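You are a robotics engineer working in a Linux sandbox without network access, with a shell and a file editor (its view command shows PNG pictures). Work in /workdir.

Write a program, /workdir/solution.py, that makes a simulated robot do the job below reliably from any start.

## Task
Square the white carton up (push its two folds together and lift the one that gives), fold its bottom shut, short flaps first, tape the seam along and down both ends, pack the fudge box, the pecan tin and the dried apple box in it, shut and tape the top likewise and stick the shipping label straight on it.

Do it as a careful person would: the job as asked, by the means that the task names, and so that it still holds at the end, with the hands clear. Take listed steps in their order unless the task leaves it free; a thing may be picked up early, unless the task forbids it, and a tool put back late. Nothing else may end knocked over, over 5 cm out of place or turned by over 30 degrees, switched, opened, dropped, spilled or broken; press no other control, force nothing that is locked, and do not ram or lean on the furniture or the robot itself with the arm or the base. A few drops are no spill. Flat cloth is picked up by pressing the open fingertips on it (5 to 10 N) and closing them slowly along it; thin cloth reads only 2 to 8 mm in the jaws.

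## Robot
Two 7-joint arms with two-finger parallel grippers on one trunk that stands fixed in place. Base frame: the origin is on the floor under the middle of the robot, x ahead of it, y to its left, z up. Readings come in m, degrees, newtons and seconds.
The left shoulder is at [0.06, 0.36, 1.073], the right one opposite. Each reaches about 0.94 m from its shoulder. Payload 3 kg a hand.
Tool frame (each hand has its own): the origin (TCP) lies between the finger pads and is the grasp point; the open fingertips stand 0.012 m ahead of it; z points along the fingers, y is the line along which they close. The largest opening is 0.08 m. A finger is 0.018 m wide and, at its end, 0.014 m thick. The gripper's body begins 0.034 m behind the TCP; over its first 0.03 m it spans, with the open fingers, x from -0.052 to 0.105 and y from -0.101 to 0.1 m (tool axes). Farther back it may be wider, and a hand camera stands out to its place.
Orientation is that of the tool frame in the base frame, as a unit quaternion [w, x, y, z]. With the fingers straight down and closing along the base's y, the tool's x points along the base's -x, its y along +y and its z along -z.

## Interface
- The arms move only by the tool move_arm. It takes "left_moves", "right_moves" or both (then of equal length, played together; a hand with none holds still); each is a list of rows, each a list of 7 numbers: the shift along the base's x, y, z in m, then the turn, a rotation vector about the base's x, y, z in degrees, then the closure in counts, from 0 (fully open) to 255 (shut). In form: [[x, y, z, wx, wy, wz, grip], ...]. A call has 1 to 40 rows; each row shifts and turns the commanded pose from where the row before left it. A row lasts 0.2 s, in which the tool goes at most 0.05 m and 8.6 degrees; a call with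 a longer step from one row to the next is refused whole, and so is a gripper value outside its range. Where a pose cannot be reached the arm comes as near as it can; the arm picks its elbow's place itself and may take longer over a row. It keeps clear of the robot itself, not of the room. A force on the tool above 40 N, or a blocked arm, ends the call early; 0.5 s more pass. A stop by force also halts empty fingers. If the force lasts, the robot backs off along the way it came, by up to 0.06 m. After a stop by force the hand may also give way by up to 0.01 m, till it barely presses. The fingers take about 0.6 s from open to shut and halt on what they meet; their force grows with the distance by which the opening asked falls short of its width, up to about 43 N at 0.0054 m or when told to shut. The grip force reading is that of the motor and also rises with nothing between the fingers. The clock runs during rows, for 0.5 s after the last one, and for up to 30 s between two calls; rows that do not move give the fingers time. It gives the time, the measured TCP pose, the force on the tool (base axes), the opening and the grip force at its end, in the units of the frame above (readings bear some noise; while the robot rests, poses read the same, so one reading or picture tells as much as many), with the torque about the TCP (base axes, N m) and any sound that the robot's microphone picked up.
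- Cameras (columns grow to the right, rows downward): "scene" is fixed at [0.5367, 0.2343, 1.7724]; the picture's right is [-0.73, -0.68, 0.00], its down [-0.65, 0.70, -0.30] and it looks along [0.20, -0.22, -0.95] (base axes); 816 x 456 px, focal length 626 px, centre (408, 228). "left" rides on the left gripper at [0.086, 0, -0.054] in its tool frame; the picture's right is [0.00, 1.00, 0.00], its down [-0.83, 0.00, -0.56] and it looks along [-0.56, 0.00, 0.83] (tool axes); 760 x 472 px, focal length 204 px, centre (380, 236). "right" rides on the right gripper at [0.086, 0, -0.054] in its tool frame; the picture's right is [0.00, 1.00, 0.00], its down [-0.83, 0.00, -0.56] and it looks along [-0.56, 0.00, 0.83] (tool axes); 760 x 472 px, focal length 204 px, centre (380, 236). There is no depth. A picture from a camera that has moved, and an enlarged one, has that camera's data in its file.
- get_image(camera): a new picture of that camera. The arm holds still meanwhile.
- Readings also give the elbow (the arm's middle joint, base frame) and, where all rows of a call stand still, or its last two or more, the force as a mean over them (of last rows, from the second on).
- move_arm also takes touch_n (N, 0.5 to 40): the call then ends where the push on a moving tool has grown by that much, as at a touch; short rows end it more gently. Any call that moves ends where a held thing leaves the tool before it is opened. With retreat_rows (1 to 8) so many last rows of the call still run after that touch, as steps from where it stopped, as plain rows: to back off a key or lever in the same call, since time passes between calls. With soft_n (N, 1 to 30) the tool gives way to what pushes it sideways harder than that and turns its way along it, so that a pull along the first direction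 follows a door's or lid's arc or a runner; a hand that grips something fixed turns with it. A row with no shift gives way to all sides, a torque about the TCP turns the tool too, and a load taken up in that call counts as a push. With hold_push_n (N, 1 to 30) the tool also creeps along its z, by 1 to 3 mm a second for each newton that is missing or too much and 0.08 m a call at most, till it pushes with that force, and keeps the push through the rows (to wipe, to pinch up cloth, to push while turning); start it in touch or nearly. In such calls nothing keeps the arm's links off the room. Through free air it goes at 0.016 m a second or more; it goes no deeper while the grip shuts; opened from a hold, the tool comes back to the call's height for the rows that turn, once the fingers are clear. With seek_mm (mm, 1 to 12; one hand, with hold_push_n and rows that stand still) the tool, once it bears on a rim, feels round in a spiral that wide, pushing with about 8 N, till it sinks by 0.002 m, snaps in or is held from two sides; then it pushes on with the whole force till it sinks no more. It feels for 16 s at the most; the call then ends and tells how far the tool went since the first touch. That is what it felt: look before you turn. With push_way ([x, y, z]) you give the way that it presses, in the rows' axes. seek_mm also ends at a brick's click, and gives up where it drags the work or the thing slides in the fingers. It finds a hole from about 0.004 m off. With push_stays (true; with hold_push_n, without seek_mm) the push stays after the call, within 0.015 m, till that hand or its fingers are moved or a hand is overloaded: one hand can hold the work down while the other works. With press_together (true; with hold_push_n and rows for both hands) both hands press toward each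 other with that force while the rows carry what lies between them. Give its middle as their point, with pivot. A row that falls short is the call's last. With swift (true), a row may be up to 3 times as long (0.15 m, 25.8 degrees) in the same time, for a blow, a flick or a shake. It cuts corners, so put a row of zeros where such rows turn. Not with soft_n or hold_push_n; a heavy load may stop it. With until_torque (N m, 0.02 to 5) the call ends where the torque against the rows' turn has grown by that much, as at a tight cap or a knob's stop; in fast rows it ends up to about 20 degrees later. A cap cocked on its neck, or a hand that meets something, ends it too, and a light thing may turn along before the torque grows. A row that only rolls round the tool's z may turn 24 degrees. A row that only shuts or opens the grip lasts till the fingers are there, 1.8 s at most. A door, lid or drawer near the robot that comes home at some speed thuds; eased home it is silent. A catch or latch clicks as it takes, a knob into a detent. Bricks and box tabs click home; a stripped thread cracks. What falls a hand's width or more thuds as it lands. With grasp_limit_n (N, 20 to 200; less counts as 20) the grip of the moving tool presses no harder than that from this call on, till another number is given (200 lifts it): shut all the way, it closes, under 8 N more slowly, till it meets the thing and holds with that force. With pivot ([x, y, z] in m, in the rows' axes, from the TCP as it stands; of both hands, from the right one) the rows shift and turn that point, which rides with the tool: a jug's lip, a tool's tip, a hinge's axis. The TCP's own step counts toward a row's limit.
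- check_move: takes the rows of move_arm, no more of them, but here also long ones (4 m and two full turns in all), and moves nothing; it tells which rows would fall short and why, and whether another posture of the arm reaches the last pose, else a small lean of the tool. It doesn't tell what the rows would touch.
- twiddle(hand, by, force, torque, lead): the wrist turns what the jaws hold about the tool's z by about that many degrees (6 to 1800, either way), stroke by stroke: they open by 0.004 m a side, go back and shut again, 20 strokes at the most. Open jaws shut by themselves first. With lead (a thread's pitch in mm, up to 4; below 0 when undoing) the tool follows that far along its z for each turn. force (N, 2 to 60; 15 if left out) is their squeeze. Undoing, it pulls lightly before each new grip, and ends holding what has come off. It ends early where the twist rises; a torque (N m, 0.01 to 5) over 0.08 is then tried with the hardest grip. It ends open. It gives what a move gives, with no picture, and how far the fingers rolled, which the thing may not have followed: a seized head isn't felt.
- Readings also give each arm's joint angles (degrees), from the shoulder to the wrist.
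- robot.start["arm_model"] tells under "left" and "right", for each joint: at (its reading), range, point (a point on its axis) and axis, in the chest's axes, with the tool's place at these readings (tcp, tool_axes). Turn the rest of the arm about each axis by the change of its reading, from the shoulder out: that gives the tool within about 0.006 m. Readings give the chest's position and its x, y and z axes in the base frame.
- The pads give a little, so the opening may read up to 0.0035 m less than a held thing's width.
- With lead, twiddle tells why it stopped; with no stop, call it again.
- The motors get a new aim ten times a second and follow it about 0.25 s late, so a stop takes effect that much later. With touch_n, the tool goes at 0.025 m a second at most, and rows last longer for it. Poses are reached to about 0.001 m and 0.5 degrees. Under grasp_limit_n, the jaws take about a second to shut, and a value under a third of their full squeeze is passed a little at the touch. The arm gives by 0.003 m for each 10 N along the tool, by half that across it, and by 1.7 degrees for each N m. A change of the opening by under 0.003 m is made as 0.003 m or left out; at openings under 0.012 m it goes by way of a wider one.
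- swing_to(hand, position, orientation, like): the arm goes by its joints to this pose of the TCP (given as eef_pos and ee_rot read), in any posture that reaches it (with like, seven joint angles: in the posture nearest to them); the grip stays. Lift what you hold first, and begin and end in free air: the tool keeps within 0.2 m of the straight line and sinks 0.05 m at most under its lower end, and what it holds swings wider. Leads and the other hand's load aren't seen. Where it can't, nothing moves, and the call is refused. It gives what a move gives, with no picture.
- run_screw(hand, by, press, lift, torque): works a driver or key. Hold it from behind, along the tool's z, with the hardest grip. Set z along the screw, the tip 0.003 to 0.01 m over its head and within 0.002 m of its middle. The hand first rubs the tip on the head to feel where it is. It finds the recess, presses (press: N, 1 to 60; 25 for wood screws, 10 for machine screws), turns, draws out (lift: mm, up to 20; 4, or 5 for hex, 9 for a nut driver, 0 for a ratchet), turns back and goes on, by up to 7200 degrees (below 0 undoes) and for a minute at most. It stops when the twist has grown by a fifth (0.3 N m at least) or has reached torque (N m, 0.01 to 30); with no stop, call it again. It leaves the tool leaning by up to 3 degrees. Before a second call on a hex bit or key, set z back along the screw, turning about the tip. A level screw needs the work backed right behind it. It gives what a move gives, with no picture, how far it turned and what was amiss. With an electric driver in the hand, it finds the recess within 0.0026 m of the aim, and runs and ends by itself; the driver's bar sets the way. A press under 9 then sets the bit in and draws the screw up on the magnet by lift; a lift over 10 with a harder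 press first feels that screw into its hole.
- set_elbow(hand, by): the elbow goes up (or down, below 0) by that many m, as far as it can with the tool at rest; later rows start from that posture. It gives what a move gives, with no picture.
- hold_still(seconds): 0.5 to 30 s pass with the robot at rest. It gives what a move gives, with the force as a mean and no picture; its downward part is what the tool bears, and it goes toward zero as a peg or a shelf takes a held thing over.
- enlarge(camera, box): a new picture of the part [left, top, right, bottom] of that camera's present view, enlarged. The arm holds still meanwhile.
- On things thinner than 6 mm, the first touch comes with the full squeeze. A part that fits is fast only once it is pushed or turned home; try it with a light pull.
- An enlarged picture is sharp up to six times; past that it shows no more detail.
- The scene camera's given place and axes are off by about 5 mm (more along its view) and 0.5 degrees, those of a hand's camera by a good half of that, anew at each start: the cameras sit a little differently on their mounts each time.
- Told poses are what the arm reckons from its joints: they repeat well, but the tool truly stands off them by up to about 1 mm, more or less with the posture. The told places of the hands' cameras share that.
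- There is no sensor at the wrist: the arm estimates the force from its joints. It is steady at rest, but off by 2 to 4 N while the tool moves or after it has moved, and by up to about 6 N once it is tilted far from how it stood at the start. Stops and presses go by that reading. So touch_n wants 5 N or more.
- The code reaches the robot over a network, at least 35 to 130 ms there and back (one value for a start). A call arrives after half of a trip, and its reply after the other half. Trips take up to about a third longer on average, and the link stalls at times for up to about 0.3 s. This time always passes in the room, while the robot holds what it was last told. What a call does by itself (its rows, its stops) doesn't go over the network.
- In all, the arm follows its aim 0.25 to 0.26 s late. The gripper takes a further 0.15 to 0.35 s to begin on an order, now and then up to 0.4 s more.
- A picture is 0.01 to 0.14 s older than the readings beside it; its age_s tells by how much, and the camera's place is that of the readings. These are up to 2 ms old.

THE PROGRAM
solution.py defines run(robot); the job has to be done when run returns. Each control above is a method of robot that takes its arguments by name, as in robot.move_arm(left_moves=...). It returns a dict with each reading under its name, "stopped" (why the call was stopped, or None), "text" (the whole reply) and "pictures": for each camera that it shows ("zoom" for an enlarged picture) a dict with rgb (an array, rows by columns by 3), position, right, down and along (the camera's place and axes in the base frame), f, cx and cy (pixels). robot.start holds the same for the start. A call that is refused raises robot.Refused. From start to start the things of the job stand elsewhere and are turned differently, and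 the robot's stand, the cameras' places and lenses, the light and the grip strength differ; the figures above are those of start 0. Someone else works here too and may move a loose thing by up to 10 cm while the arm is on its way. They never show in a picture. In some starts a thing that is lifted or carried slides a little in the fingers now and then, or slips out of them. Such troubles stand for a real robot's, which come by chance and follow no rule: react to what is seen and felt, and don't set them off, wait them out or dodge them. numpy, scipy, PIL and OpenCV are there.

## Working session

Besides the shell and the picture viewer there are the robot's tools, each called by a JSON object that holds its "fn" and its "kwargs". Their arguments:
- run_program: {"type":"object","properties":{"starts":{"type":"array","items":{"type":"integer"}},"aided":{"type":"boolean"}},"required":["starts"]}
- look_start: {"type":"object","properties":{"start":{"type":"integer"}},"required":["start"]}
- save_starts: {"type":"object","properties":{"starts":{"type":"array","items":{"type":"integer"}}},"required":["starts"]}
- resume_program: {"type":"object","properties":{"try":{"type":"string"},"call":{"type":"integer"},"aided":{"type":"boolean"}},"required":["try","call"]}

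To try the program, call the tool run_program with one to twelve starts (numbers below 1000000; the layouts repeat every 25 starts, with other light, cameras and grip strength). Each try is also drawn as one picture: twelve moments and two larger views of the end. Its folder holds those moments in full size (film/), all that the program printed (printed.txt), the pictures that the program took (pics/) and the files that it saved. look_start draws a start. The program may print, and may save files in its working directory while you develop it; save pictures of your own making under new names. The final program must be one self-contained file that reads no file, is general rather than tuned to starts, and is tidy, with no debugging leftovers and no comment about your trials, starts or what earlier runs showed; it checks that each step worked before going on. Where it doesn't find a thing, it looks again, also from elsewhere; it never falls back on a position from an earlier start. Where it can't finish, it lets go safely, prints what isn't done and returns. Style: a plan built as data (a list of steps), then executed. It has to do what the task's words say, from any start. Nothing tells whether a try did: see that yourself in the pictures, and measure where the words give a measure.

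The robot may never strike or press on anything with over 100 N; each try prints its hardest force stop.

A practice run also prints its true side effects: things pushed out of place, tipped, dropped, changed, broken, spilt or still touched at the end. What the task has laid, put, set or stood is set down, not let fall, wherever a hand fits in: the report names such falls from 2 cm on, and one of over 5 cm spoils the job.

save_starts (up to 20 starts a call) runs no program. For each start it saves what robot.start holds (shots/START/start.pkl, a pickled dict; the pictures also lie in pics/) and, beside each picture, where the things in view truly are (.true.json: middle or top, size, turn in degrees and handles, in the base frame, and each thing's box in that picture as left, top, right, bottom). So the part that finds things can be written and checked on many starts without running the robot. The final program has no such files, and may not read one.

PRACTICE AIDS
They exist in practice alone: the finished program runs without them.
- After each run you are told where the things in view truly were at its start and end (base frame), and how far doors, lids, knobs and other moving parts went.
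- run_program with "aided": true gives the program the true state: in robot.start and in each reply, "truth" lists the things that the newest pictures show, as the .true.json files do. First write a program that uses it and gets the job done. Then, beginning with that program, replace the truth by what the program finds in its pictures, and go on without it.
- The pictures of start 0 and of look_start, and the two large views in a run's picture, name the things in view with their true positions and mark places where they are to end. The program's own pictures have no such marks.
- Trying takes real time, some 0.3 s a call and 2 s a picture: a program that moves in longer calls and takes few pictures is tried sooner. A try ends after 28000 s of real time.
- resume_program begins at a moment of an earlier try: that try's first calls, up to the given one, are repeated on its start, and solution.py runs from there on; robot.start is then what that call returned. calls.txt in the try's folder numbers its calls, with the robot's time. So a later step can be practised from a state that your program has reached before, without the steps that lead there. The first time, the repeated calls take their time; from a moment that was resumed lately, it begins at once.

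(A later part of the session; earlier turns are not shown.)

```bash
cd /workdir && cat src/b_see.py
```

```text
# ---------------------------------------------------------------- the things

WHITE, RED, PURPLE, BLUE, GREEN, YELLOW, ORANGE, DARK, HIDDEN = range(9)
TABLE_HUE = (0.6, -0.12)
# A colour's hue is (log red/green, log blue/green).
HUES = [(WHITE, (0.02, -0.05)), (RED, TABLE_HUE), (PURPLE, (0.47, 0.6)), (BLUE, (-0.3, 0.4)), (GREEN, (-0.5, -0.5)),
        (YELLOW, (0.3, -1.1)), (YELLOW, (0.15, -0.75)), (ORANGE, (0.5, -0.75))]


def votes(pro, neutral=()):
    """For each colour, how it speaks for a thing being at a pixel."""
    table = -np.ones(HIDDEN + 1, np.float32)
    table[[HIDDEN, *neutral]] = 0
    table[list(pro)] = 1
    return table


# layers: (convex solids, colour votes) to match; body: blocks to keep clear of; period: the turn that looks the same.
Kind = namedtuple("Kind", "layers body period")
FUDGE, TIN, APPLE, GUN, FEEDER = "fudge box", "pecan tin", "dried apple box", "tape gun", "label feeder"
GOODS = {FUDGE: (0.1, 0.052, 0.036), TIN: (0.056, 0.056, 0.062), APPLE: (0.085, 0.05, 0.04)}
BODY = {name: ((-length / 2, length / 2), (-width / 2, width / 2), (0, height))
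        for name, (length, width, height) in GOODS.items()}
# The gun's frame has its origin under the roll's hub and x along the handle; the feeder's is that of its label.
HANDLE = ((-0.1855, -0.06), (-0.0366, -0.0146), (0.012, 0.046))
ROLLER = vec(0.112, -0.0596, 0.029)
LABEL = ((-0.057, 0.057), (-0.038, 0.038), (0.075, 0.0755))
FEEDER_BLOCK = ((-0.033, 0.085), (-0.06, 0.06), (0, 0.075))
KINDS = {
    GUN: Kind([([block(*HANDLE), drum(0, 0, 0.034, [0.058])], votes([BLUE], [WHITE]))],
              [HANDLE, ((-0.06, 0.053), (-0.053, 0.053), (0, 0.058)), ((0.04, 0.124), (-0.073, -0.02), (0, 0.058))], 360),
    FUDGE: Kind([([block(*BODY[FUDGE])], votes([PURPLE], [WHITE, DARK]))], [BODY[FUDGE]], 180),
    APPLE: Kind([([block(*BODY[APPLE])], votes([YELLOW], [WHITE, DARK, ORANGE]))], [BODY[APPLE]], 180),
    TIN: Kind([([drum(0, 0, 0.028, (0, 0.062))], votes([GREEN, YELLOW], [WHITE, DARK, ORANGE]))], [BODY[TIN]], 1),
    FEEDER: Kind([([block(*FEEDER_BLOCK), block(*LABEL)], votes([DARK], [WHITE, BLUE])),
                  ([block(*LABEL)], 2 * votes([WHITE]))], [FEEDER_BLOCK, LABEL], 360),
}

LENGTH, WIDTH, FLAP, BOARD = 0.22, 0.15, 0.075, 0.0035
END, SIDE = LENGTH / 2 + BOARD, WIDTH / 2 + BOARD
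ON_FLAPS, ON_BOTTOM = 0.176, 0.1035
CARD_VOTES = votes([WHITE, ORANGE], [DARK, PURPLE, GREEN, YELLOW, BLUE])


class Carton(namedtuple("Carton", "x y yaw shear near far left right rim lying")):
    """The carton: its place, the angle of its corners, how far each flap at its mouth is folded in,
    the height of their hinges when it stands, and whether it lies with its mouth toward -x."""

    @property
    def place(self):
        return Place(*self[:3])

    def at(self, place, **changes):
        return self._replace(**place._asdict(), **changes)

    def solids(self):
        across = vec(sin(self.shear), -cos(self.shear), 0) * WIDTH / 2
        along, outward = Y * LENGTH / 2, vec(cos(self.shear), sin(self.shear), 0)
        walls, parts = [], []
        for middle, half, normal, angle in ((-across, along, -X, self.near), (across, along, X, self.far),
                                            (along, across, outward, self.left), (-along, across, -outward, self.right)):
            walls += [middle + BOARD * normal + end * half + z * Z for end in (1, -1) for z in (0, self.rim)]
            up, face = Z * cos(angle) - normal * sin(angle), normal * cos(angle) + Z * sin(angle)
            parts.append(block((-0.98, 0.98), (0, FLAP), (0, BOARD)) @ (half, up, face) + middle + self.rim * Z)
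        parts.append(np.array(walls))
        if self.lying:
            parts = [part @ rot(Y, 90) + ((self.rim + FLAP) / 2, 0, across[0] + BOARD) for part in parts]
        return [self.place.point(part) for part in parts]


# ---------------------------------------------------------------- seeing

class View:
    """A picture, sorted into colours."""

    def __init__(self, picture, hidden, on_hand):
        rgb = cv2.GaussianBlur(picture["rgb"].astype(np.float32), (0, 0), 0.7) + 4
        self.rgb = cv2.resize(rgb, None, fx=2, fy=2)
        self.eye = np.array(picture["position"]) - TABLE_TOP
        self.axes = np.array([picture["right"], picture["down"], picture["along"]], float)
        self.focal, self.centre = 2 * picture["f"], 2 * vec(picture["cx"], picture["cy"]) - 0.5
        self.hidden = self.cover(hidden, 10)
        if on_hand:
            self.hidden[int(self.centre[1] + 0.74 * self.focal):] = True
        self.colours = None

    def hues(self):
        return np.log(self.rgb[..., ::2] / self.rgb[..., 1:2])

    def table_light(self):
        """The colour cast and the brightness that the red table top shows."""
        seen = ~self.hidden[::4, ::4]
        hues, bright = self.hues()[::4, ::4][seen], self.rgb[::4, ::4, 0][seen]
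        reddish = abs(hues[:, 1] - TABLE_HUE[1]) < 0.35
        table = reddish & (hues[:, 0] > np.percentile(hues[reddish, 0], 95) - 0.2)
        return np.median(hues[table], axis=0) - TABLE_HUE, np.median(bright[table])

    def sort_colours(self, cast, brightness):
        ticks = (np.arange(128) - 63.5) / 32
        gaps = [np.add.outer((ticks - red) ** 2, (ticks - blue) ** 2) for _, (red, blue) in HUES]
        nearest = np.array([colour for colour, _ in HUES], np.uint8)[np.argmin(gaps, axis=0)]
        index = np.clip((self.hues() - np.float32(cast)) * 32 + 64, 0, 127).astype(np.uint8)
        self.colours = nearest[index[..., 0], index[..., 1]]
        self.colours[(self.colours == WHITE) & (self.rgb[..., 1] < 0.55 * brightness)] = DARK
        self.colours[self.hidden] = HIDDEN

    def project(self, points):
        seen = (points - self.eye) @ self.axes.T
        return self.centre + self.focal * seen[..., :2] / np.maximum(seen[..., 2:], 0.02)

    def draw(self, mask, solids, corner=(0, 0)):
        for points in solids:
            outline = cv2.convexHull(np.rint((self.project(points) - corner) * 16).astype(np.int32))
            cv2.fillConvexPoly(mask, outline, 1, shift=4)
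        return mask

    def cover(self, solids, margin=0):
        """The pixels that the solids cover."""
        ahead = [points for points in solids if ((points - self.eye) @ self.axes[2]).max() > 0.02]
        mask = self.draw(np.zeros(self.rgb.shape[:2], np.uint8), ahead)
        return cv2.dilate(mask, np.ones((2 * margin + 1,) * 2)) > 0

    def sample(self, image, points, outside=0):
        """The image's values where a grid of points shows."""
        return cv2.remap(image, self.project(points).astype(np.float32), None, cv2.INTER_NEAREST,
                         borderMode=cv2.BORDER_CONSTANT, borderValue=outside)

    def ground(self):
        """Where each pixel's ray meets the table's plane."""
        columns, rows = np.meshgrid(*(np.arange(n, dtype=np.float32) for n in self.rgb.shape[1::-1]))
        rays = np.dstack([columns - self.centre[0], rows - self.centre[1], np.full_like(rows, self.focal)]) @ self.axes
        return self.eye + rays * (self.eye[2] / np.maximum(-rays[..., 2:], 1))


class Evidence:
    """The votes of the pixels of one picture around some solids."""

    def __init__(self, view, ballot, solids, margin):
        points = np.vstack(solids)
        self.view, self.pixel = view, max((points.mean(0) - view.eye) @ view.axes[2], 0.05) / view.focal
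        pixels, size = view.project(points), np.array(ballot.shape[::-1])
        self.corner = np.clip(pixels.min(0) - margin / self.pixel, 0, size - 2).astype(int)
        end = np.clip(pixels.max(0) + margin / self.pixel, self.corner + 2, size).astype(int)
        self.ballot = ballot[self.corner[1]:end[1], self.corner[0]:end[0]]
        self.soft = cv2.GaussianBlur(self.ballot, (0, 0), 2)

    def mask(self, solids):
        return self.view.draw(np.zeros(self.soft.shape, np.uint8), solids, self.corner)

    def score(self, solids):
        """The area that speaks for the solids less that against them, in square centimetres."""
        mask = self.mask(solids)
        return cv2.mean(self.soft, mask)[0] * cv2.countNonZero(mask) * (100 * self.pixel) ** 2

    def tally(self, solids):
        """Pixel counts: for and against inside the outline, all inside, and for and against just outside."""
        mask = self.mask(solids)
        rim, band = (cv2.dilate(mask, np.ones((2 * int(width / self.pixel) + 1,) * 2)) for width in (0.003, 0.012))
        inside, outside = self.ballot[mask > 0], self.ballot[band > rim]
        return vec((inside > 0).sum(), (inside < 0).sum(), inside.size, (outside > 0).sum(), (outside < 0).sum())


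# Shares of the pixels: for a thing and against it inside its outline, and for it just outside.
Match = namedtuple("Match", "pro contra spill")


def match(evidence, solids):
    pro, contra, inside, spill, clean = sum(item.tally(solids) for item in evidence)
    return Match(pro / (inside + 1), contra / (inside + 1), spill / (spill + clean + 1))


def climb(score, start, steps, levels):
    """Pattern search for the values with the highest score."""
    best, steps = np.array(start, float), np.array(steps, float)
    top = score(best)
    for _ in range(levels):
        for _ in range(10):
            before = best
            for change in np.vstack([np.diag(steps), -np.diag(steps)]):
                if change.any() and (value := score(best + change)) > top:
                    best, top = best + change, value
            if best is before:
                break
            if (value := score(2 * best - before)) > top:
                best, top = 2 * best - before, value
        steps /= 2
    return best, top


CELL = 0.005
GRID = np.dstack(np.meshgrid(np.arange(0.2, 1.35, CELL), np.arange(-0.95, 1.15, CELL), 0.0, indexing="ij"))


def cells(chart, points):
    """The values of a chart of the table under the points."""
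    index = np.clip(np.rint((points[..., :2] - GRID[0, 0, :2]) / CELL), 0, np.array(chart.shape) - 1).astype(int)
    return chart[index[..., 0], index[..., 1]]


def footprint(points):
    corners = np.rint((points[:, 1::-1] - GRID[0, 0, 1::-1]) / CELL * 16).astype(np.int32)
    return cv2.fillConvexPoly(np.zeros(GRID.shape[:2], np.uint8), cv2.convexHull(corners), 1, shift=4) > 0


def depth(region):
    """How far each cell lies inside the region."""
    return cv2.distanceTransform(region.astype(np.uint8), cv2.DIST_L2, 5) * CELL


def patches(region, width, area):
    """The parts of a region that are at least so wide and so large."""
    opened = cv2.morphologyEx(region.astype(np.uint8), cv2.MORPH_OPEN, np.ones((round(width / CELL),) * 2))
    _, labels, stats, _ = cv2.connectedComponentsWithStats(opened)
    return (labels > 0) & (stats[labels, cv2.CC_STAT_AREA] * CELL ** 2 > area)


class Scene:
    """What is known of the table and the things on it."""

    def __init__(self, rig):
        self.rig, self.light = rig, {}
        self.places, self.carton = {}, None
        self.table = self.clutter = np.zeros(GRID.shape[:2], bool)

    def look(self, *cameras):
        views = []
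        for camera in cameras:
            view = self.rig.view(NAME.get(camera, camera))
            if camera not in self.light:
                self.light[camera] = view.table_light()
            view.sort_colours(*self.light[camera])
            views.append(view)
        return views

    def bodies(self, but=()):
        parts = [place.point(block(*sides)) for name, place in self.places.items() if name not in but
                 for sides in KINDS[name].body]
        return parts + (self.carton.solids() if self.carton and "carton" not in but else [])

    def heights(self, but=(), margin=0.01):
        """A chart of how high things stand on the table."""
        chart = np.minimum(1.6 * depth(self.clutter) + 0.02 * self.clutter, 0.3).astype(np.float32)
        for points in self.bodies(but):
            chart = np.maximum(chart, footprint(points) * np.float32(points[:, 2].max()))
        return cv2.dilate(chart, cv2.getStructuringElement(cv2.MORPH_ELLIPSE, (2 * round(margin / CELL) + 1,) * 2))

    def chart_table(self, views):
        red = np.any([view.sample(view.colours, GRID, HIDDEN) == RED for view in views], axis=0)
        top = patches(red, 0.025, 0.01) | self.table
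        if not top.any():
            raise Trouble("the table is not in sight")
        self.table = footprint(GRID[top])

    def chart_clutter(self, views):
        """Chart whatever stands on the table besides the things of the job."""
        bare, taken = np.zeros((2, *GRID.shape[:2]), bool)
        for view in views:
            colours = view.sample(np.where(view.cover(self.bodies(), 8), np.uint8(HIDDEN), view.colours), GRID, HIDDEN)
            bare |= colours == RED
            taken |= (colours != RED) & (colours != HIDDEN)
        self.clutter = patches(taken & ~bare & (depth(self.table) > 0.025), 0.015, 0.0005)

    def peaks(self, views, ballots, height, size, near):
        """The likeliest spots on the table for a thing of that size."""
        chart = sum(view.sample(np.maximum(ballot, 0), GRID + height * Z) for view, ballot in zip(views, ballots))
        chart = cv2.blur(chart * (self.table & ~self.clutter), (round(size / CELL),) * 2)
        if near:
            chart[np.linalg.norm(GRID[..., :2] - near[:2], axis=2) > 0.2] = 0
        spots, floor = [], 0.4 * chart.max()
        while len(spots) < 4 and chart.max() > floor:
            spots.append(GRID[np.unravel_index(chart.argmax(), chart.shape)][:2])
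            chart[np.linalg.norm(GRID[..., :2] - spots[-1], axis=2) < 1.3 * size] = 0
        return spots

    def ballots(self, views, table, name):
        others = self.bodies([name])
        return [np.where(view.cover(others, 2), np.minimum(table[view.colours], 0) * (view.colours == RED),
                         table[view.colours]) for view in views]

    def seek(self, name, views, anywhere=False):
        """Find a thing in the pictures and note its place; tell whether it was found."""
        kind, last = KINDS[name], self.places.get(name)
        ballots = [self.ballots(views, table, name) for _, table in kind.layers]
        outline = np.vstack(kind.layers[0][0])
        size, found = np.ptp(outline[:, 1]), []
        for spot in self.peaks(views, ballots[0], 0.8 * outline[:, 2].max(), size, None if anywhere else last):
            around = [Place(*spot, yaw).point(outline) for yaw in range(0, 360, 45)]
            layers = [(solids, [Evidence(view, ballot, around, 0.03) for view, ballot in zip(views, layer)])
                      for (solids, _), layer in zip(kind.layers, ballots)]

            def score(values, layers=layers):
                place = Place(*values)
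                return sum(item.score([place.point(part) for part in solids]) for solids, items in layers for item in items)

            starts = sorted(([*spot, yaw] for yaw in range(0, kind.period, 10)), key=score)
            steps = (0.012, 0.012, 8 * (kind.period > 1))
            start = max((climb(score, start, steps, 2) for start in starts[-4:]), key=lambda result: result[1])[0]
            values, top = climb(score, start, np.array(steps) / 4, 4)
            place = Place(*values[:2], wrap(values[2], kind.period))
            fit = match(layers[-1][1], [place.point(part) for part in layers[-1][0]])
            if fit.pro > 0.25 and fit.contra < 0.25:
                found.append((top * (1 - fit.spill), place))
        if found:
            self.places[name] = max(found)[1]
        return bool(found)

    def fit_carton(self, views, guesses, reach=0.02, flaps=6, shear=2):
        """The carton near one of the guesses that best fits the pictures, and how well it does."""
        plain = (depth(self.table) > 0.01) & (depth(~self.clutter) > 0.015)
        around = [part for guess in guesses for part in guess.solids()]
        evidence = [Evidence(view, np.where(cells(plain, view.ground()), ballot, np.minimum(ballot, 0)), around, 0.12)
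                    for view, ballot in zip(views, self.ballots(views, CARD_VOTES, "carton"))]
        results = []
        for guess in guesses:
            def score(values, guess=guess):
                solids = Carton(*values, *guess[8:]).solids()
                return sum(item.score(solids) for item in evidence) - 0.02 * np.abs(values[3:] - guess[3:8]).sum()

            start = climb(score, guess[:8], (reach, reach, 200 * reach, 0, 0, 0, 0, 0), 2)[0]
            values, top = climb(score, start, (0.005, 0.005, 2, shear, *[flaps] * 4), 4)
            results.append((top, Carton(*values, *guess[8:])))
        carton = max(results)[1]
        return carton, match(evidence, carton.solids())

    def seek_flat_carton(self, views):
        """Find the flat carton, and by the slits between its flaps which of its folds will rise."""
        found = []
        for spot in self.peaks(views, self.ballots(views, votes([WHITE]), "carton"), 0, 0.22, None):
            guesses = [Carton(*spot, yaw, 2, 0, 0, 0, 0, ON_FLAPS, True) for yaw in (-40, 0, 40)]
            carton, fit = self.fit_carton(views, guesses, 0.04, 0, 0)
            if fit.pro > 0.4 and fit.contra < 0.08 and fit.spill < 0.25:
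                found.append((fit.spill + fit.contra, carton))
        if not found:
            return False
        carton = min(found)[1]
        carton = carton._replace(yaw=wrap(carton.yaw, 180))
        slit = {}
        for side in HANDS:
            ys = side * (LENGTH - WIDTH) / 2 + np.arange(-0.015, 0.015, 0.001)
            lines = carton.place.point([[(end * x, y, 0.01) for y in ys] for end in (1, -1) for x in sweep(0.06, 0.115, 0.005)])
            rows = np.vstack([view.sample(view.rgb[..., 1] * ~view.hidden, lines) for view in views])
            rows = rows[rows.min(axis=1) > 0]
            slit[side] = np.median(1 - rows.min(axis=1) / np.median(rows, axis=1)) if len(rows) else 0.15
        self.carton = carton._replace(shear=2 if slit[LEFT] > slit[RIGHT] else 178)
        return True
```

```bash
cd /workdir && cat src/c_poses.py src/e_run.py
```

```text
# ---------------------------------------------------------------- hand poses, in the frames of the things

SURVEY = {LEFT: Pose(vec(0.66, 0.52, 0.42), lean(LEFT, 34), OPEN), RIGHT: Pose(vec(0.66, -0.2, 0.42), lean(RIGHT, 34), OPEN)}
HOME = {LEFT: Pose(vec(0.05, 0.25, 0.3), lean(LEFT, 65), OPEN), RIGHT: Pose(vec(-0.07, -0.25, 0.3), lean(RIGHT, 65), OPEN)}
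TAPING_POSTURE = vec(-60, -50, 75, 110, 70, 30, 0)
FOLD = (LENGTH + WIDTH) / 2
# While the carton rises: its shear, the squeeze, and the lean and height of the hand at the fold that stays down.
RISE = np.array([(2, 0.009, 20, 0.0055), (7, 0.009, 20, 0.0055), (10, 0.008, 20, 0.0055), (16, 0.005, 20, 0.0055),
                 (25, 0.004, 25, 0.007), (40, 0.003, 35, 0.0125), (55, 0.002, 45, 0.022), (70, 0.002, 55, 0.03),
                 (80, 0.001, 62, 0.035), (90, 0.0005, 62, 0.035)])
SHOVING = tip_at(vec(0, -FOLD - 0.008, 0.003), lean(RIGHT, -14), PAD, 0.05)
GUN_GRASP = Pose(vec(-0.095, -0.0256, 0.035), reaching(30), 0.06)
PACKING_TILT = 12
# Where each of the goods goes: along the carton, the height it stands on, and how the hand dips in sideways.
SLOTS = {FUDGE: (-0.037, 0.005, -20), TIN: (0.04, 0.009, 0), APPLE: (-0.05, 0.044, 0)}


def both(path):
    return {side: path(side) for side in HANDS}


def squaring(low, shear, slide, gap=0):
    """Both hands at the folds of a rising carton, in the frame it had when flat."""
    squeeze, tilt, height = (np.interp(shear, RISE[:, 0], column) for column in RISE.T[1:])
    slid = slide * max(0, 1 - cos(shear) / cos(40))
    inset = (height * cos(shear) / sin(shear) if shear > 30 else 0) - BOARD * sin(shear)
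    foot = FOLD - slid - inset - squeeze + gap
    head = FOLD - LENGTH - slid - WIDTH * cos(shear) - BOARD * sin(shear) + squeeze - gap
    return {low: tip_at(vec(0, low * foot, height), lean(low, tilt), PAD, 0.03),
            -low: tip_at(vec(0, low * head, 0.0035 + 0.146 * sin(shear)), lean(-low, 20), PAD, 0.03)}


def locking(side, angle, gap=0):
    """Shut fingers that fold in the near short flap of the squared, lying carton."""
    along, normal = vec(-cos(angle), -side * sin(angle), 0), vec(-sin(angle), side * cos(angle), 0)
    R = rot(Z, side * max(15, (angle - 30) * 0.62)) @ lean(side, 72)
    corners = block((-PAD, PAD), (-FINGER, FINGER), [0]) @ R.T
    point = vec(-0.0455, side * LENGTH / 2, 0.095) + 0.055 * along + normal * (BOARD + gap - (corners @ normal).min())
    return tip_at(point, R, 0, 0)


def lifting(rim, angle, opening, lift=0):
    """The left hand on the upper flap of a lying carton that is turned up by the angle."""
    half = (rim + FLAP) / 2
    pinch = Pose(vec(SIDE - BOARD / 2, 0.06, half - 0.011), lean(LEFT, 40), opening).turned(rot(Y, angle - 90))
    return pinch.moved(Z * (SIDE * cos(angle) + half * sin(angle) + lift))


def clasping(side, angle, squeeze, lift=0):
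    """A hand on an end wall of the carton that is turned from its flaps onto its side by the angle."""
    point = rot(Y, angle) @ vec(-0.05, side * (END - squeeze), 0.06) + Z * (SIDE * sin(angle) + 0.09 * cos(angle) + lift)
    roll = rot(Y, angle - 75)
    return tip_at(point + PAD * roll @ Z, roll @ lean(side, 81), PAD, 0.02)


def pushing_in(side, rim, angle, gap=0):
    """Fingertips on the outside of a short flap."""
    along, normal = vec(0, -side * sin(angle), cos(angle)), vec(0, side * cos(angle), sin(angle))
    R = lean(side, 70)
    gap += BOARD + max(0, -2 * PAD * R[:, 0] @ normal)
    point = vec(0, side * LENGTH / 2, rim - 0.003) + along * np.interp(angle, (-65, 0), (0.056, 0.036)) + gap * normal
    return tip_at(point, R, -PAD, 0.05)


def pushing_out(side, rim, angle, gap=0):
    """Fingertips on the inside of a short flap that is folded out by the angle."""
    along, normal = vec(0, side * sin(angle), cos(angle)), vec(0, -side * cos(angle), sin(angle))
    point = vec(0, side * LENGTH / 2, rim - 0.005) + 0.058 * along + normal * (gap + 0.006 * cos(min(90, 3 * angle)))
    return tip_at(point, lean(side, 20), -PAD, 0.04)


def bridging(rim, y, z):
    """The open left hand, with a finger over each short flap."""
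    return tip_at(vec(0.005, y, rim + z), rot(Z, 180) @ reaching(18), -PAD, OPEN)


def pinching(side, carton, angle, opening, tilt, out=0):
    """The left hand on the end of the far long flap, or the right one on that of the near one."""
    hinge = vec(side * WIDTH / 2, side * (0.096 + out - WIDTH / 2 * cos(carton.shear)), carton.rim + 0.0005)
    return Pose(vec(side * BOARD / 2, 0, 0.058), lean(side, tilt), opening).turned(rot(Y, -side * angle)).moved(hinge)


def holding(rim, z, opening, out=0):
    """The right hand over the end of the seam, with a finger on each long flap."""
    return tip_at(vec(0, -0.085 - out, rim + z), lean(RIGHT, 55), -PAD, opening)


def nudging(side, rim, angle, half, offset, gap=0):
    """Shut fingers against a wall near its corner, for turning the carton on the spot."""
    R = lean(LEFT, 25) if side == LEFT else rot(Z, -30) @ lean(RIGHT, 35)
    normal = side * rot(Z, angle) @ X
    along = np.cross(Z, normal)
    tips = block((-PAD, PAD), (-FINGER, FINGER), (-0.008, TIP)) @ R.T
    point = normal * (half + gap - (tips @ normal).min()) + along * (offset - tips.mean(0) @ along)
    return Pose(point + Z * (rim - 0.022 - tips[:, 2].min()), R, 0)


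def rolling(grasp, y, z, slant):
    """The hand that has the gun's roller at (0, y, z) and its handle slanted to the left from upright."""
    axes = np.column_stack([vec(0, -sin(slant), -cos(slant)), vec(0, -cos(slant), sin(slant)), -X])
    return grasp.jaws(0).moved(-ROLLER).turned(axes).moved(vec(0, y, z))


def nipping(x, z, pitch, opening):
    """Jaws above one another that point along x and down by the pitch."""
    return Pose(vec(x, 0, z), reaching(90 - pitch) @ rot(Z, 90), opening)


def lattice(sides, spacing):
    return block(*(sweep(*ends, spacing) for ends in sides))


HAND_POINTS = np.vstack([lattice(sides, 0.02) for sides in HAND_BODY])


def hand_points(pose):
    return np.vstack([HAND_POINTS] + [block(*sides) for sides in finger_blocks(pose.w)]) @ pose.R.T + pose.p


def roof(name, place):
    """Points all over the top of a thing."""
    return place.point(np.vstack([lattice((xs, ys, zs[1:] * 2), 0.012) for xs, ys, zs in KINDS[name].body]))


def ceiling(points):
    """A chart of how high a thing may stand without meeting the points."""
    chart = np.ones(GRID.shape[:2], np.float32)
    np.minimum.at(chart.reshape(-1), cells(np.arange(chart.size).reshape(chart.shape), points), points[:, 2])
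    return cv2.erode(chart, np.ones((5, 5)))


# How low the carton and the hands come around the place where it is worked on.
WORK_ROOM = np.vstack([lattice((xs, ys, (z, z)), 0.015) for xs, ys, z in [
    ((-0.14, 0.14), (-0.14, 0.14), 0.0),
    ((-0.08, 0.08), (-0.19, 0.19), 0.05),
    ((-0.08, 0.08), (-0.21, 0.21), 0.015),
    ((-0.12, -0.06), (-0.26, 0.26), 0.045),
    ((-0.24, -0.14), (-0.22, -0.12), 0.03),
    ((0.14, 0.22), (0.12, 0.22), 0.05),
]])


def run(robot):
    job = Job(robot)
    for index, step in enumerate(PLAN):
        try:
            step.action(job, *step.arguments)
        except (Trouble, robot.Refused) as trouble:
            print(f"Could not {step.what}: {trouble}.")
            print("Not done: " + "; ".join(later.what for later in PLAN[index:]) + ".")
            return
    print("The carton is packed, taped and labelled.")
```

```bash
cd /workdir && sed -n 1,270p src/d_job.py
```

```text
# ---------------------------------------------------------------- the job

class Job:
    """The steps of the job. Each raises Trouble unless it has worked."""

    def __init__(self, robot):
        self.rig = Rig(robot)
        self.scene = Scene(self.rig)
        self.station = self.gun_home = None

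    # -------- getting about and looking

    def travel(self, place, goals, height=0.28, direct=False):
        """Take the hands to their goals over the top of everything."""
        paths = {}
        for hand, goal in goals.items():
            start, goal = self.rig.aim[hand], place.pose(goal)
            paths[hand] = [pose.moved(Z * (height - pose.p[2])) for pose in (start, goal) if pose.p[2] < height - 0.01] + [goal]
        self.rig.fly(BASE, paths, direct)

    def go_home(self, *hands, height=0.2):
        """Take the hands to where they overlook the carton, elbows out."""
        rig = self.rig
        goals = {hand: self.station.pose(HOME[hand]) for hand in hands}
        away = {hand: goal for hand, goal in goals.items() if np.linalg.norm(goal.p - rig.aim[hand].p) > 0.002}
        if away:
            self.travel(BASE, away, height)
        for hand, goal in away.items():
            posture = rig.arms[hand].solve(goal, ELBOW_OUT, 60, keep_elbow=True)[0]
            if np.abs(rig.joints(hand) - posture).max() > 40:
                rig.swing(hand, goal, posture)

    def lookouts(self):
        """Sets of pictures of the whole table, each from another place."""
        for shift in ((0, 0, 0), (0.05, -0.08, 0), (-0.05, 0.1, 0.05)):
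            self.travel(BASE, both(lambda side: SURVEY[side].moved(shift)))
            yield self.scene.look(*HANDS)

    def survey(self):
        scene = self.scene
        for views in self.lookouts():
            scene.chart_table(views)
            if not scene.carton:
                scene.seek_flat_carton(views)
            missing = [name for name in KINDS if name not in scene.places and not scene.seek(name, views)]
            if scene.carton and not missing:
                scene.chart_clutter(views)
                self.station = self.choose_station()
                return
        raise Trouble("not found: " + ", ".join(missing or ["carton"]))

    def search(self, name):
        if not any(self.scene.seek(name, views, anywhere=True) for views in self.lookouts()):
            raise Trouble(f"the {name} is not to be found")

    def observe(self, *guesses, hands=HANDS):
        """Look at the carton with free hands and tell how it is, starting from guesses."""
        self.go_home(*hands)
        carton, _ = self.scene.fit_carton(self.scene.look(*hands), guesses or [self.scene.carton])
        self.scene.carton = carton
        return carton

    # -------- making room

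    def choose_station(self):
        """The place to work on the carton: well on the table, clear of fixed things and within reach."""
        scene = self.scene
        spots = GRID[(GRID[..., 0] > 0.54) & (GRID[..., 0] < 0.82) & (abs(GRID[..., 1] - 0.15) < 0.25)][::3]
        fixed = scene.heights(but=[*GOODS, GUN, "carton"])
        loose = [scene.heights(but=[other for other in (*KINDS, "carton") if other != name]) for name in GOODS]
        stretch = np.linalg.norm(spots[:, :2] - self.rig.arms[RIGHT].shoulder[:2], axis=1)
        choices = []
        for yaw in range(-15, 26, 5):
            room = spots[:, None] + WORK_ROOM @ rot(Z, yaw).T
            feet = spots[:, None] + block((-0.095, 0.095), (-END, END), [0]) @ rot(Z, yaw).T
            cost = 60 * np.maximum(0, stretch - 0.79) + 15 * abs(spots[:, 0] - 0.67) + 10 * abs(spots[:, 1] - 0.13) + 0.03 * abs(yaw)
            cost += 3 * (cells(fixed, room) > room[..., 2]).sum(axis=1) + 500 * cells(depth(~scene.table), feet).max(axis=1)
            cost += sum((cells(chart, room) > room[..., 2]).any(axis=1) for chart in loose)
            choices.append((cost.min(), Place(*spots[cost.argmin(), :2], yaw)))
        return min(choices)[1]

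    def in_the_way(self, name, place, chart):
        top = roof(name, place)
        return (cells(chart, top) < top[:, 2] + 0.003).any()

    def make_room(self, points, names):
        """Move those of the things aside that stand where the points are."""
        for name in names:
            if self.in_the_way(name, self.scene.places[name], ceiling(points)):
                self.move_aside(name, points)

    def feasible(self, hand, pose, chart):
        """Whether the hand can take a pose near the table, whose heights the chart gives."""
        arm, points = self.rig.arms[hand], hand_points(pose)
        return arm.slack(pose) > 0.004 and (points[:, 2] > cells(chart, points) + 0.003).all() and arm.posture(pose) is not None

    def grasps(self, name, place, hands, neat, ahead=False):
        """The feasible ways to take a thing, best first, as (hand, pose in the thing's frame).

        Neat ones serve for packing; ahead allows for the open carton that is to stand at the station."""
        chart = self.scene.heights(but=[name], margin=0.005)
        if name == GUN:
            ways = [GUN_GRASP]
        else:
            if ahead:
                chart[footprint(self.station.point(block((-0.135, 0.135), (-0.2, 0.2), [0])))] = ON_FLAPS
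            length, width, height = GOODS[name]
            slants = [(PACKING_TILT, 0, 0)] if neat else [
                (tilt, roll, offset) for roll in (0, 12, -12, 22, -22) for tilt in (PACKING_TILT, 0, 25, 38, -12)
                for offset in sorted({0, (width - length) / 2, (length - width) / 2}, key=abs)]
            ways = [Pose(vec(offset, 0, height - (0 if neat else 0.005)), rot(X, roll) @ reaching(tilt), min(width + 0.022, OPEN))
                    .turned(rot(Z, turn)) for tilt, roll, offset in slants
                    for turn in sorted(range(0, 360, 15 if name == TIN else 180), key=lambda turn: abs(wrap(place.yaw + turn + 20)))]
        return ((hand, way) for way in ways for hand in hands if self.feasible(hand, place.pose(way), chart))

    def free_spot(self, name, hand, grasp, room, near):
        """The nearest place out of the way where the hand can set a thing down and take it again."""
        scene = self.scene
        room = [self.station.point(WORK_ROOM), room]
        if name != GUN:
            room.append(hand_points(scene.places[GUN].pose(GUN_GRASP)))
        limit, inland = ceiling(np.vstack(room)), depth(scene.table) > 0.02
        limit = cv2.erode(limit, np.ones((5, 5)))
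        chart, crowded = (scene.heights(but=[name], margin=margin) for margin in (0.01, 0.01 if name == GUN else 0.04))
        spots = [Place(x, y, near.yaw + turn) for x, y, _ in GRID[::4, ::4][(inland & (crowded == 0))[::4, ::4]]
                 for turn in ((0, 20, -20, 40) if name == GUN else range(-90, 91, 30))]
        for spot in sorted(spots, key=lambda spot: spot.distance(near) + 0.001 * abs(spot.yaw - near.yaw)):
            top = roof(name, spot)
            if (cells(inland, top).mean() > 0.93 and not cells(crowded, top).any() and not self.in_the_way(name, spot, limit)
                    and self.feasible(hand, spot.pose(grasp), chart)
                    and any(self.rig.arms[hand].slack(spot.pose(way)) > 0.02 for _, way in self.grasps(name, spot, [hand], True, True))):
                return spot
        raise Trouble(f"there is no room for the {name}")

    def move_aside(self, name, room=np.empty((0, 3))):
        hand, grasp = self.approach(name, neat=False)
        spot = self.free_spot(name, hand, grasp, room, self.scene.places[name])
        self.take(name, hand, grasp)
        self.set_down(name, hand, grasp, spot)
        self.go_home(hand)

    # -------- taking and setting down

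    def approach(self, name, neat):
        """Hover over a thing that is seen to lie still; give the hand and its grasp, or None if there is none."""
        for _ in range(4):
            place = self.scene.places[name]
            choice = next(self.grasps(name, place, [LEFT] if name == GUN else [RIGHT, LEFT], neat), None)
            if not choice and neat:
                return None
            if not choice:
                raise Trouble(f"the {name} can't be reached")
            hand, grasp = choice
            if hand == LEFT and place.y < self.station.y + 0.15:
                self.travel(BASE, {RIGHT: SURVEY[RIGHT].moved((-0.15, -0.2, 0))})
            self.travel(place, {hand: grasp.moved(0.11 * Z).jaws(OPEN)}, direct=name == GUN)
            if not self.scene.seek(name, self.scene.look(hand)):
                self.search(name)
            seen = self.scene.places[name]
            turn = wrap(seen.yaw - place.yaw, KINDS[name].period)
            if seen.distance(place) < 0.02 and abs(turn) < 15:
                self.scene.places[name] = seen._replace(yaw=place.yaw + turn)
                return choice
        raise Trouble(f"the {name} does not stay in its place")

    def check_held(self, name, hand):
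        width = 0.022 if name == GUN else GOODS[name][1]
        if abs(self.rig.opening(hand) - width) > 0.008:
            raise Trouble(f"the {name} is not in the hand")

    def take(self, name, hand, grasp):
        rig, place = self.rig, self.scene.places[name]
        if name == GUN:
            self.gun_home = self.gun_home or place
        rig.move(place, {hand: [grasp.moved(0.05 * Z), grasp.moved(0.02 * Z), grasp.moved(0.008 * Z), grasp]}, 0.02)
        rig.grip([hand], 0, grasp_limit_n=200 if name == GUN else 20)
        self.check_held(name, hand)
        rig.shift(hand, 0.02 * Z, 0.01)

    def set_down(self, name, hand, grasp, spot):
        """Carry what is held just over the other things and stand it on the table."""
        rig, held = self.rig, grasp.jaws(0)
        way = np.linspace(rig.aim[hand].p, spot.pose(grasp).p, 40)
        clear = cells(self.scene.heights(but=[name], margin=0.06), way).max() + 0.03
        self.travel(spot, {hand: held.moved(0.02 * Z)}, grasp.p[2] + clear, name == GUN)
        self.check_held(name, hand)
        rig.move(spot, {hand: [held.moved(0.0015 * Z)]}, 0.005)
        rig.grip([hand], grasp.w)
        self.scene.places[name] = spot
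        rig.move(spot, {hand: [grasp.moved(0.03 * Z), grasp.moved(0.11 * Z)]}, 0.03)

    # -------- squaring and turning the carton

    def plan_squaring(self):
        """Where and how the carton is to be squared, and the room that this takes."""
        carton = self.scene.carton
        low, shear = (LEFT, carton.shear) if carton.shear < 90 else (RIGHT, 180 - carton.shear)
        start = carton.place.shifted(0, low * WIDTH / 2 * (cos(shear) - 1))
        ready = squaring(low, shear, 0, 0.022)
        fixed = self.scene.heights(but=[*GOODS, GUN, "carton"])
        for shove in sweep(0, 0.14, 0.01):
            place = start.shifted(0, shove)
            points = hand_points(place.pose(ready[RIGHT]))
            if (points[:, 2] > cells(fixed, points) - 0.003).all():
                break
        slide = float(np.clip(WIDTH / 2 - low * place.local(self.station.point((0, 0, 0)))[1], 0.08, 0.14))
        stages = [ready] + [squaring(low, angle, slide) for angle in [shear, *RISE[RISE[:, 0] > shear + 3, 0]]]
        room = [hand_points(place.pose(pose)) for stage in stages for pose in stage.values()]
        if shove:
            room += [place.point(lattice(((-0.125, 0.125), (0, FOLD), (0, 0)), 0.015)), hand_points(start.pose(SHOVING))]
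        return low, place, shove, slide, stages, np.vstack(room)

    def clear_table(self):
        """Move aside what would be in the way of the work, or could not be taken from beside the carton."""
        room = np.vstack([self.plan_squaring()[-1], self.station.point(WORK_ROOM)])
        for name in sorted(GOODS, key=lambda name: -GOODS[name][2]):
            place = self.scene.places[name]
            if self.in_the_way(name, place, ceiling(room)) or not any(self.grasps(name, place, HANDS, True, True)):
                self.move_aside(name, room)

    def square_up(self):
        rig, carton = self.rig, self.scene.carton
        low, place, shove, slide, (ready, *stages), room = self.plan_squaring()
        self.make_room(room, [*GOODS, GUN])
        if shove:
            self.travel(place, {RIGHT: SHOVING.moved((0, -shove, 0.04))})
            rig.move(place, {RIGHT: [SHOVING.moved(-shove * Y), SHOVING.moved(0.008 * Y)]}, 0.01)
            rig.move(place, {RIGHT: [SHOVING.moved(0.1 * Z)]}, 0.02)
        self.travel(place, both(lambda side: ready[side].moved(0.02 * Z)), 0.14)
        rig.move(place, both(lambda side: [ready[side]]), 0.005)
        rig.move(place, both(lambda side: [stage[side] for stage in stages[:3]]), 0.003)
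        rig.move(place, both(lambda side: [stage[side] for stage in stages[2:]]), 0.007, 3.5)
        rig.grip([-low], 0.06)
        rig.shift(-low, -0.006 * Z, 0.002)
        place = place.shifted(0, low * (WIDTH / 2 - slide))
        rig.move(place, {low: [tip_at(vec(0, low * 0.14, 0.06), lean(low, 60), PAD, 0.03), locking(low, 0, 0.03), locking(low, 0, 0.004)]}, 0.02)
        rig.move(place, {low: [locking(low, angle) for angle in sweep(0, 110, 5)]}, 0.007)
        rig.move(place, {low: [locking(low, angle) for angle in sweep(105, 30, 15)] + [locking(low, 30, 0.04)]}, 0.02)
        rig.move(place, {-low: [tip_at(vec(0, -low * 0.125, 0.175), lean(-low, 20), PAD, 0.06)]}, 0.01)
        squared = carton.at(place, shear=90 - 3 * low, **{NAME[low]: 58})
        if abs(self.observe(squared).shear - 90) > 12:
            raise Trouble("the carton has not stayed square")

    def stand_up(self):
        """Take the lying carton by its upper flap and stand it at the station, mouth up."""
        rig, carton = self.rig, self.scene.carton
        rim, place = carton.rim, carton.place
        self.travel(place, {LEFT: lifting(rim, 0, 0.05).backed(0.05)}, 0.24)
        rig.move(place, {LEFT: [lifting(rim, 0, 0.05)]}, 0.02)
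        rig.grip([LEFT], 0, grasp_limit_n=200)
        self.check_pinched(LEFT)
        path = [place.toward(self.station, angle / 90).pose(lifting(rim, angle, 0, 0.004 + 0.004 * sin(2 * angle)))
                for angle in sweep(0, 90, 5)]
        rig.move(BASE, {LEFT: path + [self.station.pose(lifting(rim, 90, 0, 0.001))]}, 0.02, 6)
        rig.grip([LEFT], 0.03)
        rig.move(self.station, {LEFT: [lifting(rim, 90, 0.03).backed(0.06)]})
        if self.observe(carton.at(self.station, lying=False)).lying:
            raise Trouble("the carton does not stand")

    def lay_down(self):
        """Clasp the carton between both hands and lay it on its side, its open end toward the robot."""
        rig, carton = self.rig, self.scene.carton
        place = carton.place
        rig.fly(place, both(lambda side: [clasping(side, 0, -0.03, 0.05), clasping(side, 0, -0.012)]))
        rig.move(place, both(lambda side: [clasping(side, 0, 0.007)]), 0.004)
        rig.move(place, both(lambda side: [clasping(side, angle, 0.007, 0.008) for angle in sweep(0, 90, 6)]), 0.012, 6.1)
        rig.move(place, both(lambda side: [clasping(side, 90, 0.007, 0.001), clasping(side, 90, -0.003, 0.001)]), 0.004)
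        rig.move(place, both(lambda side: [clasping(side, 90, -0.02), clasping(side, 90, -0.03, 0.1)]), 0.03)
```

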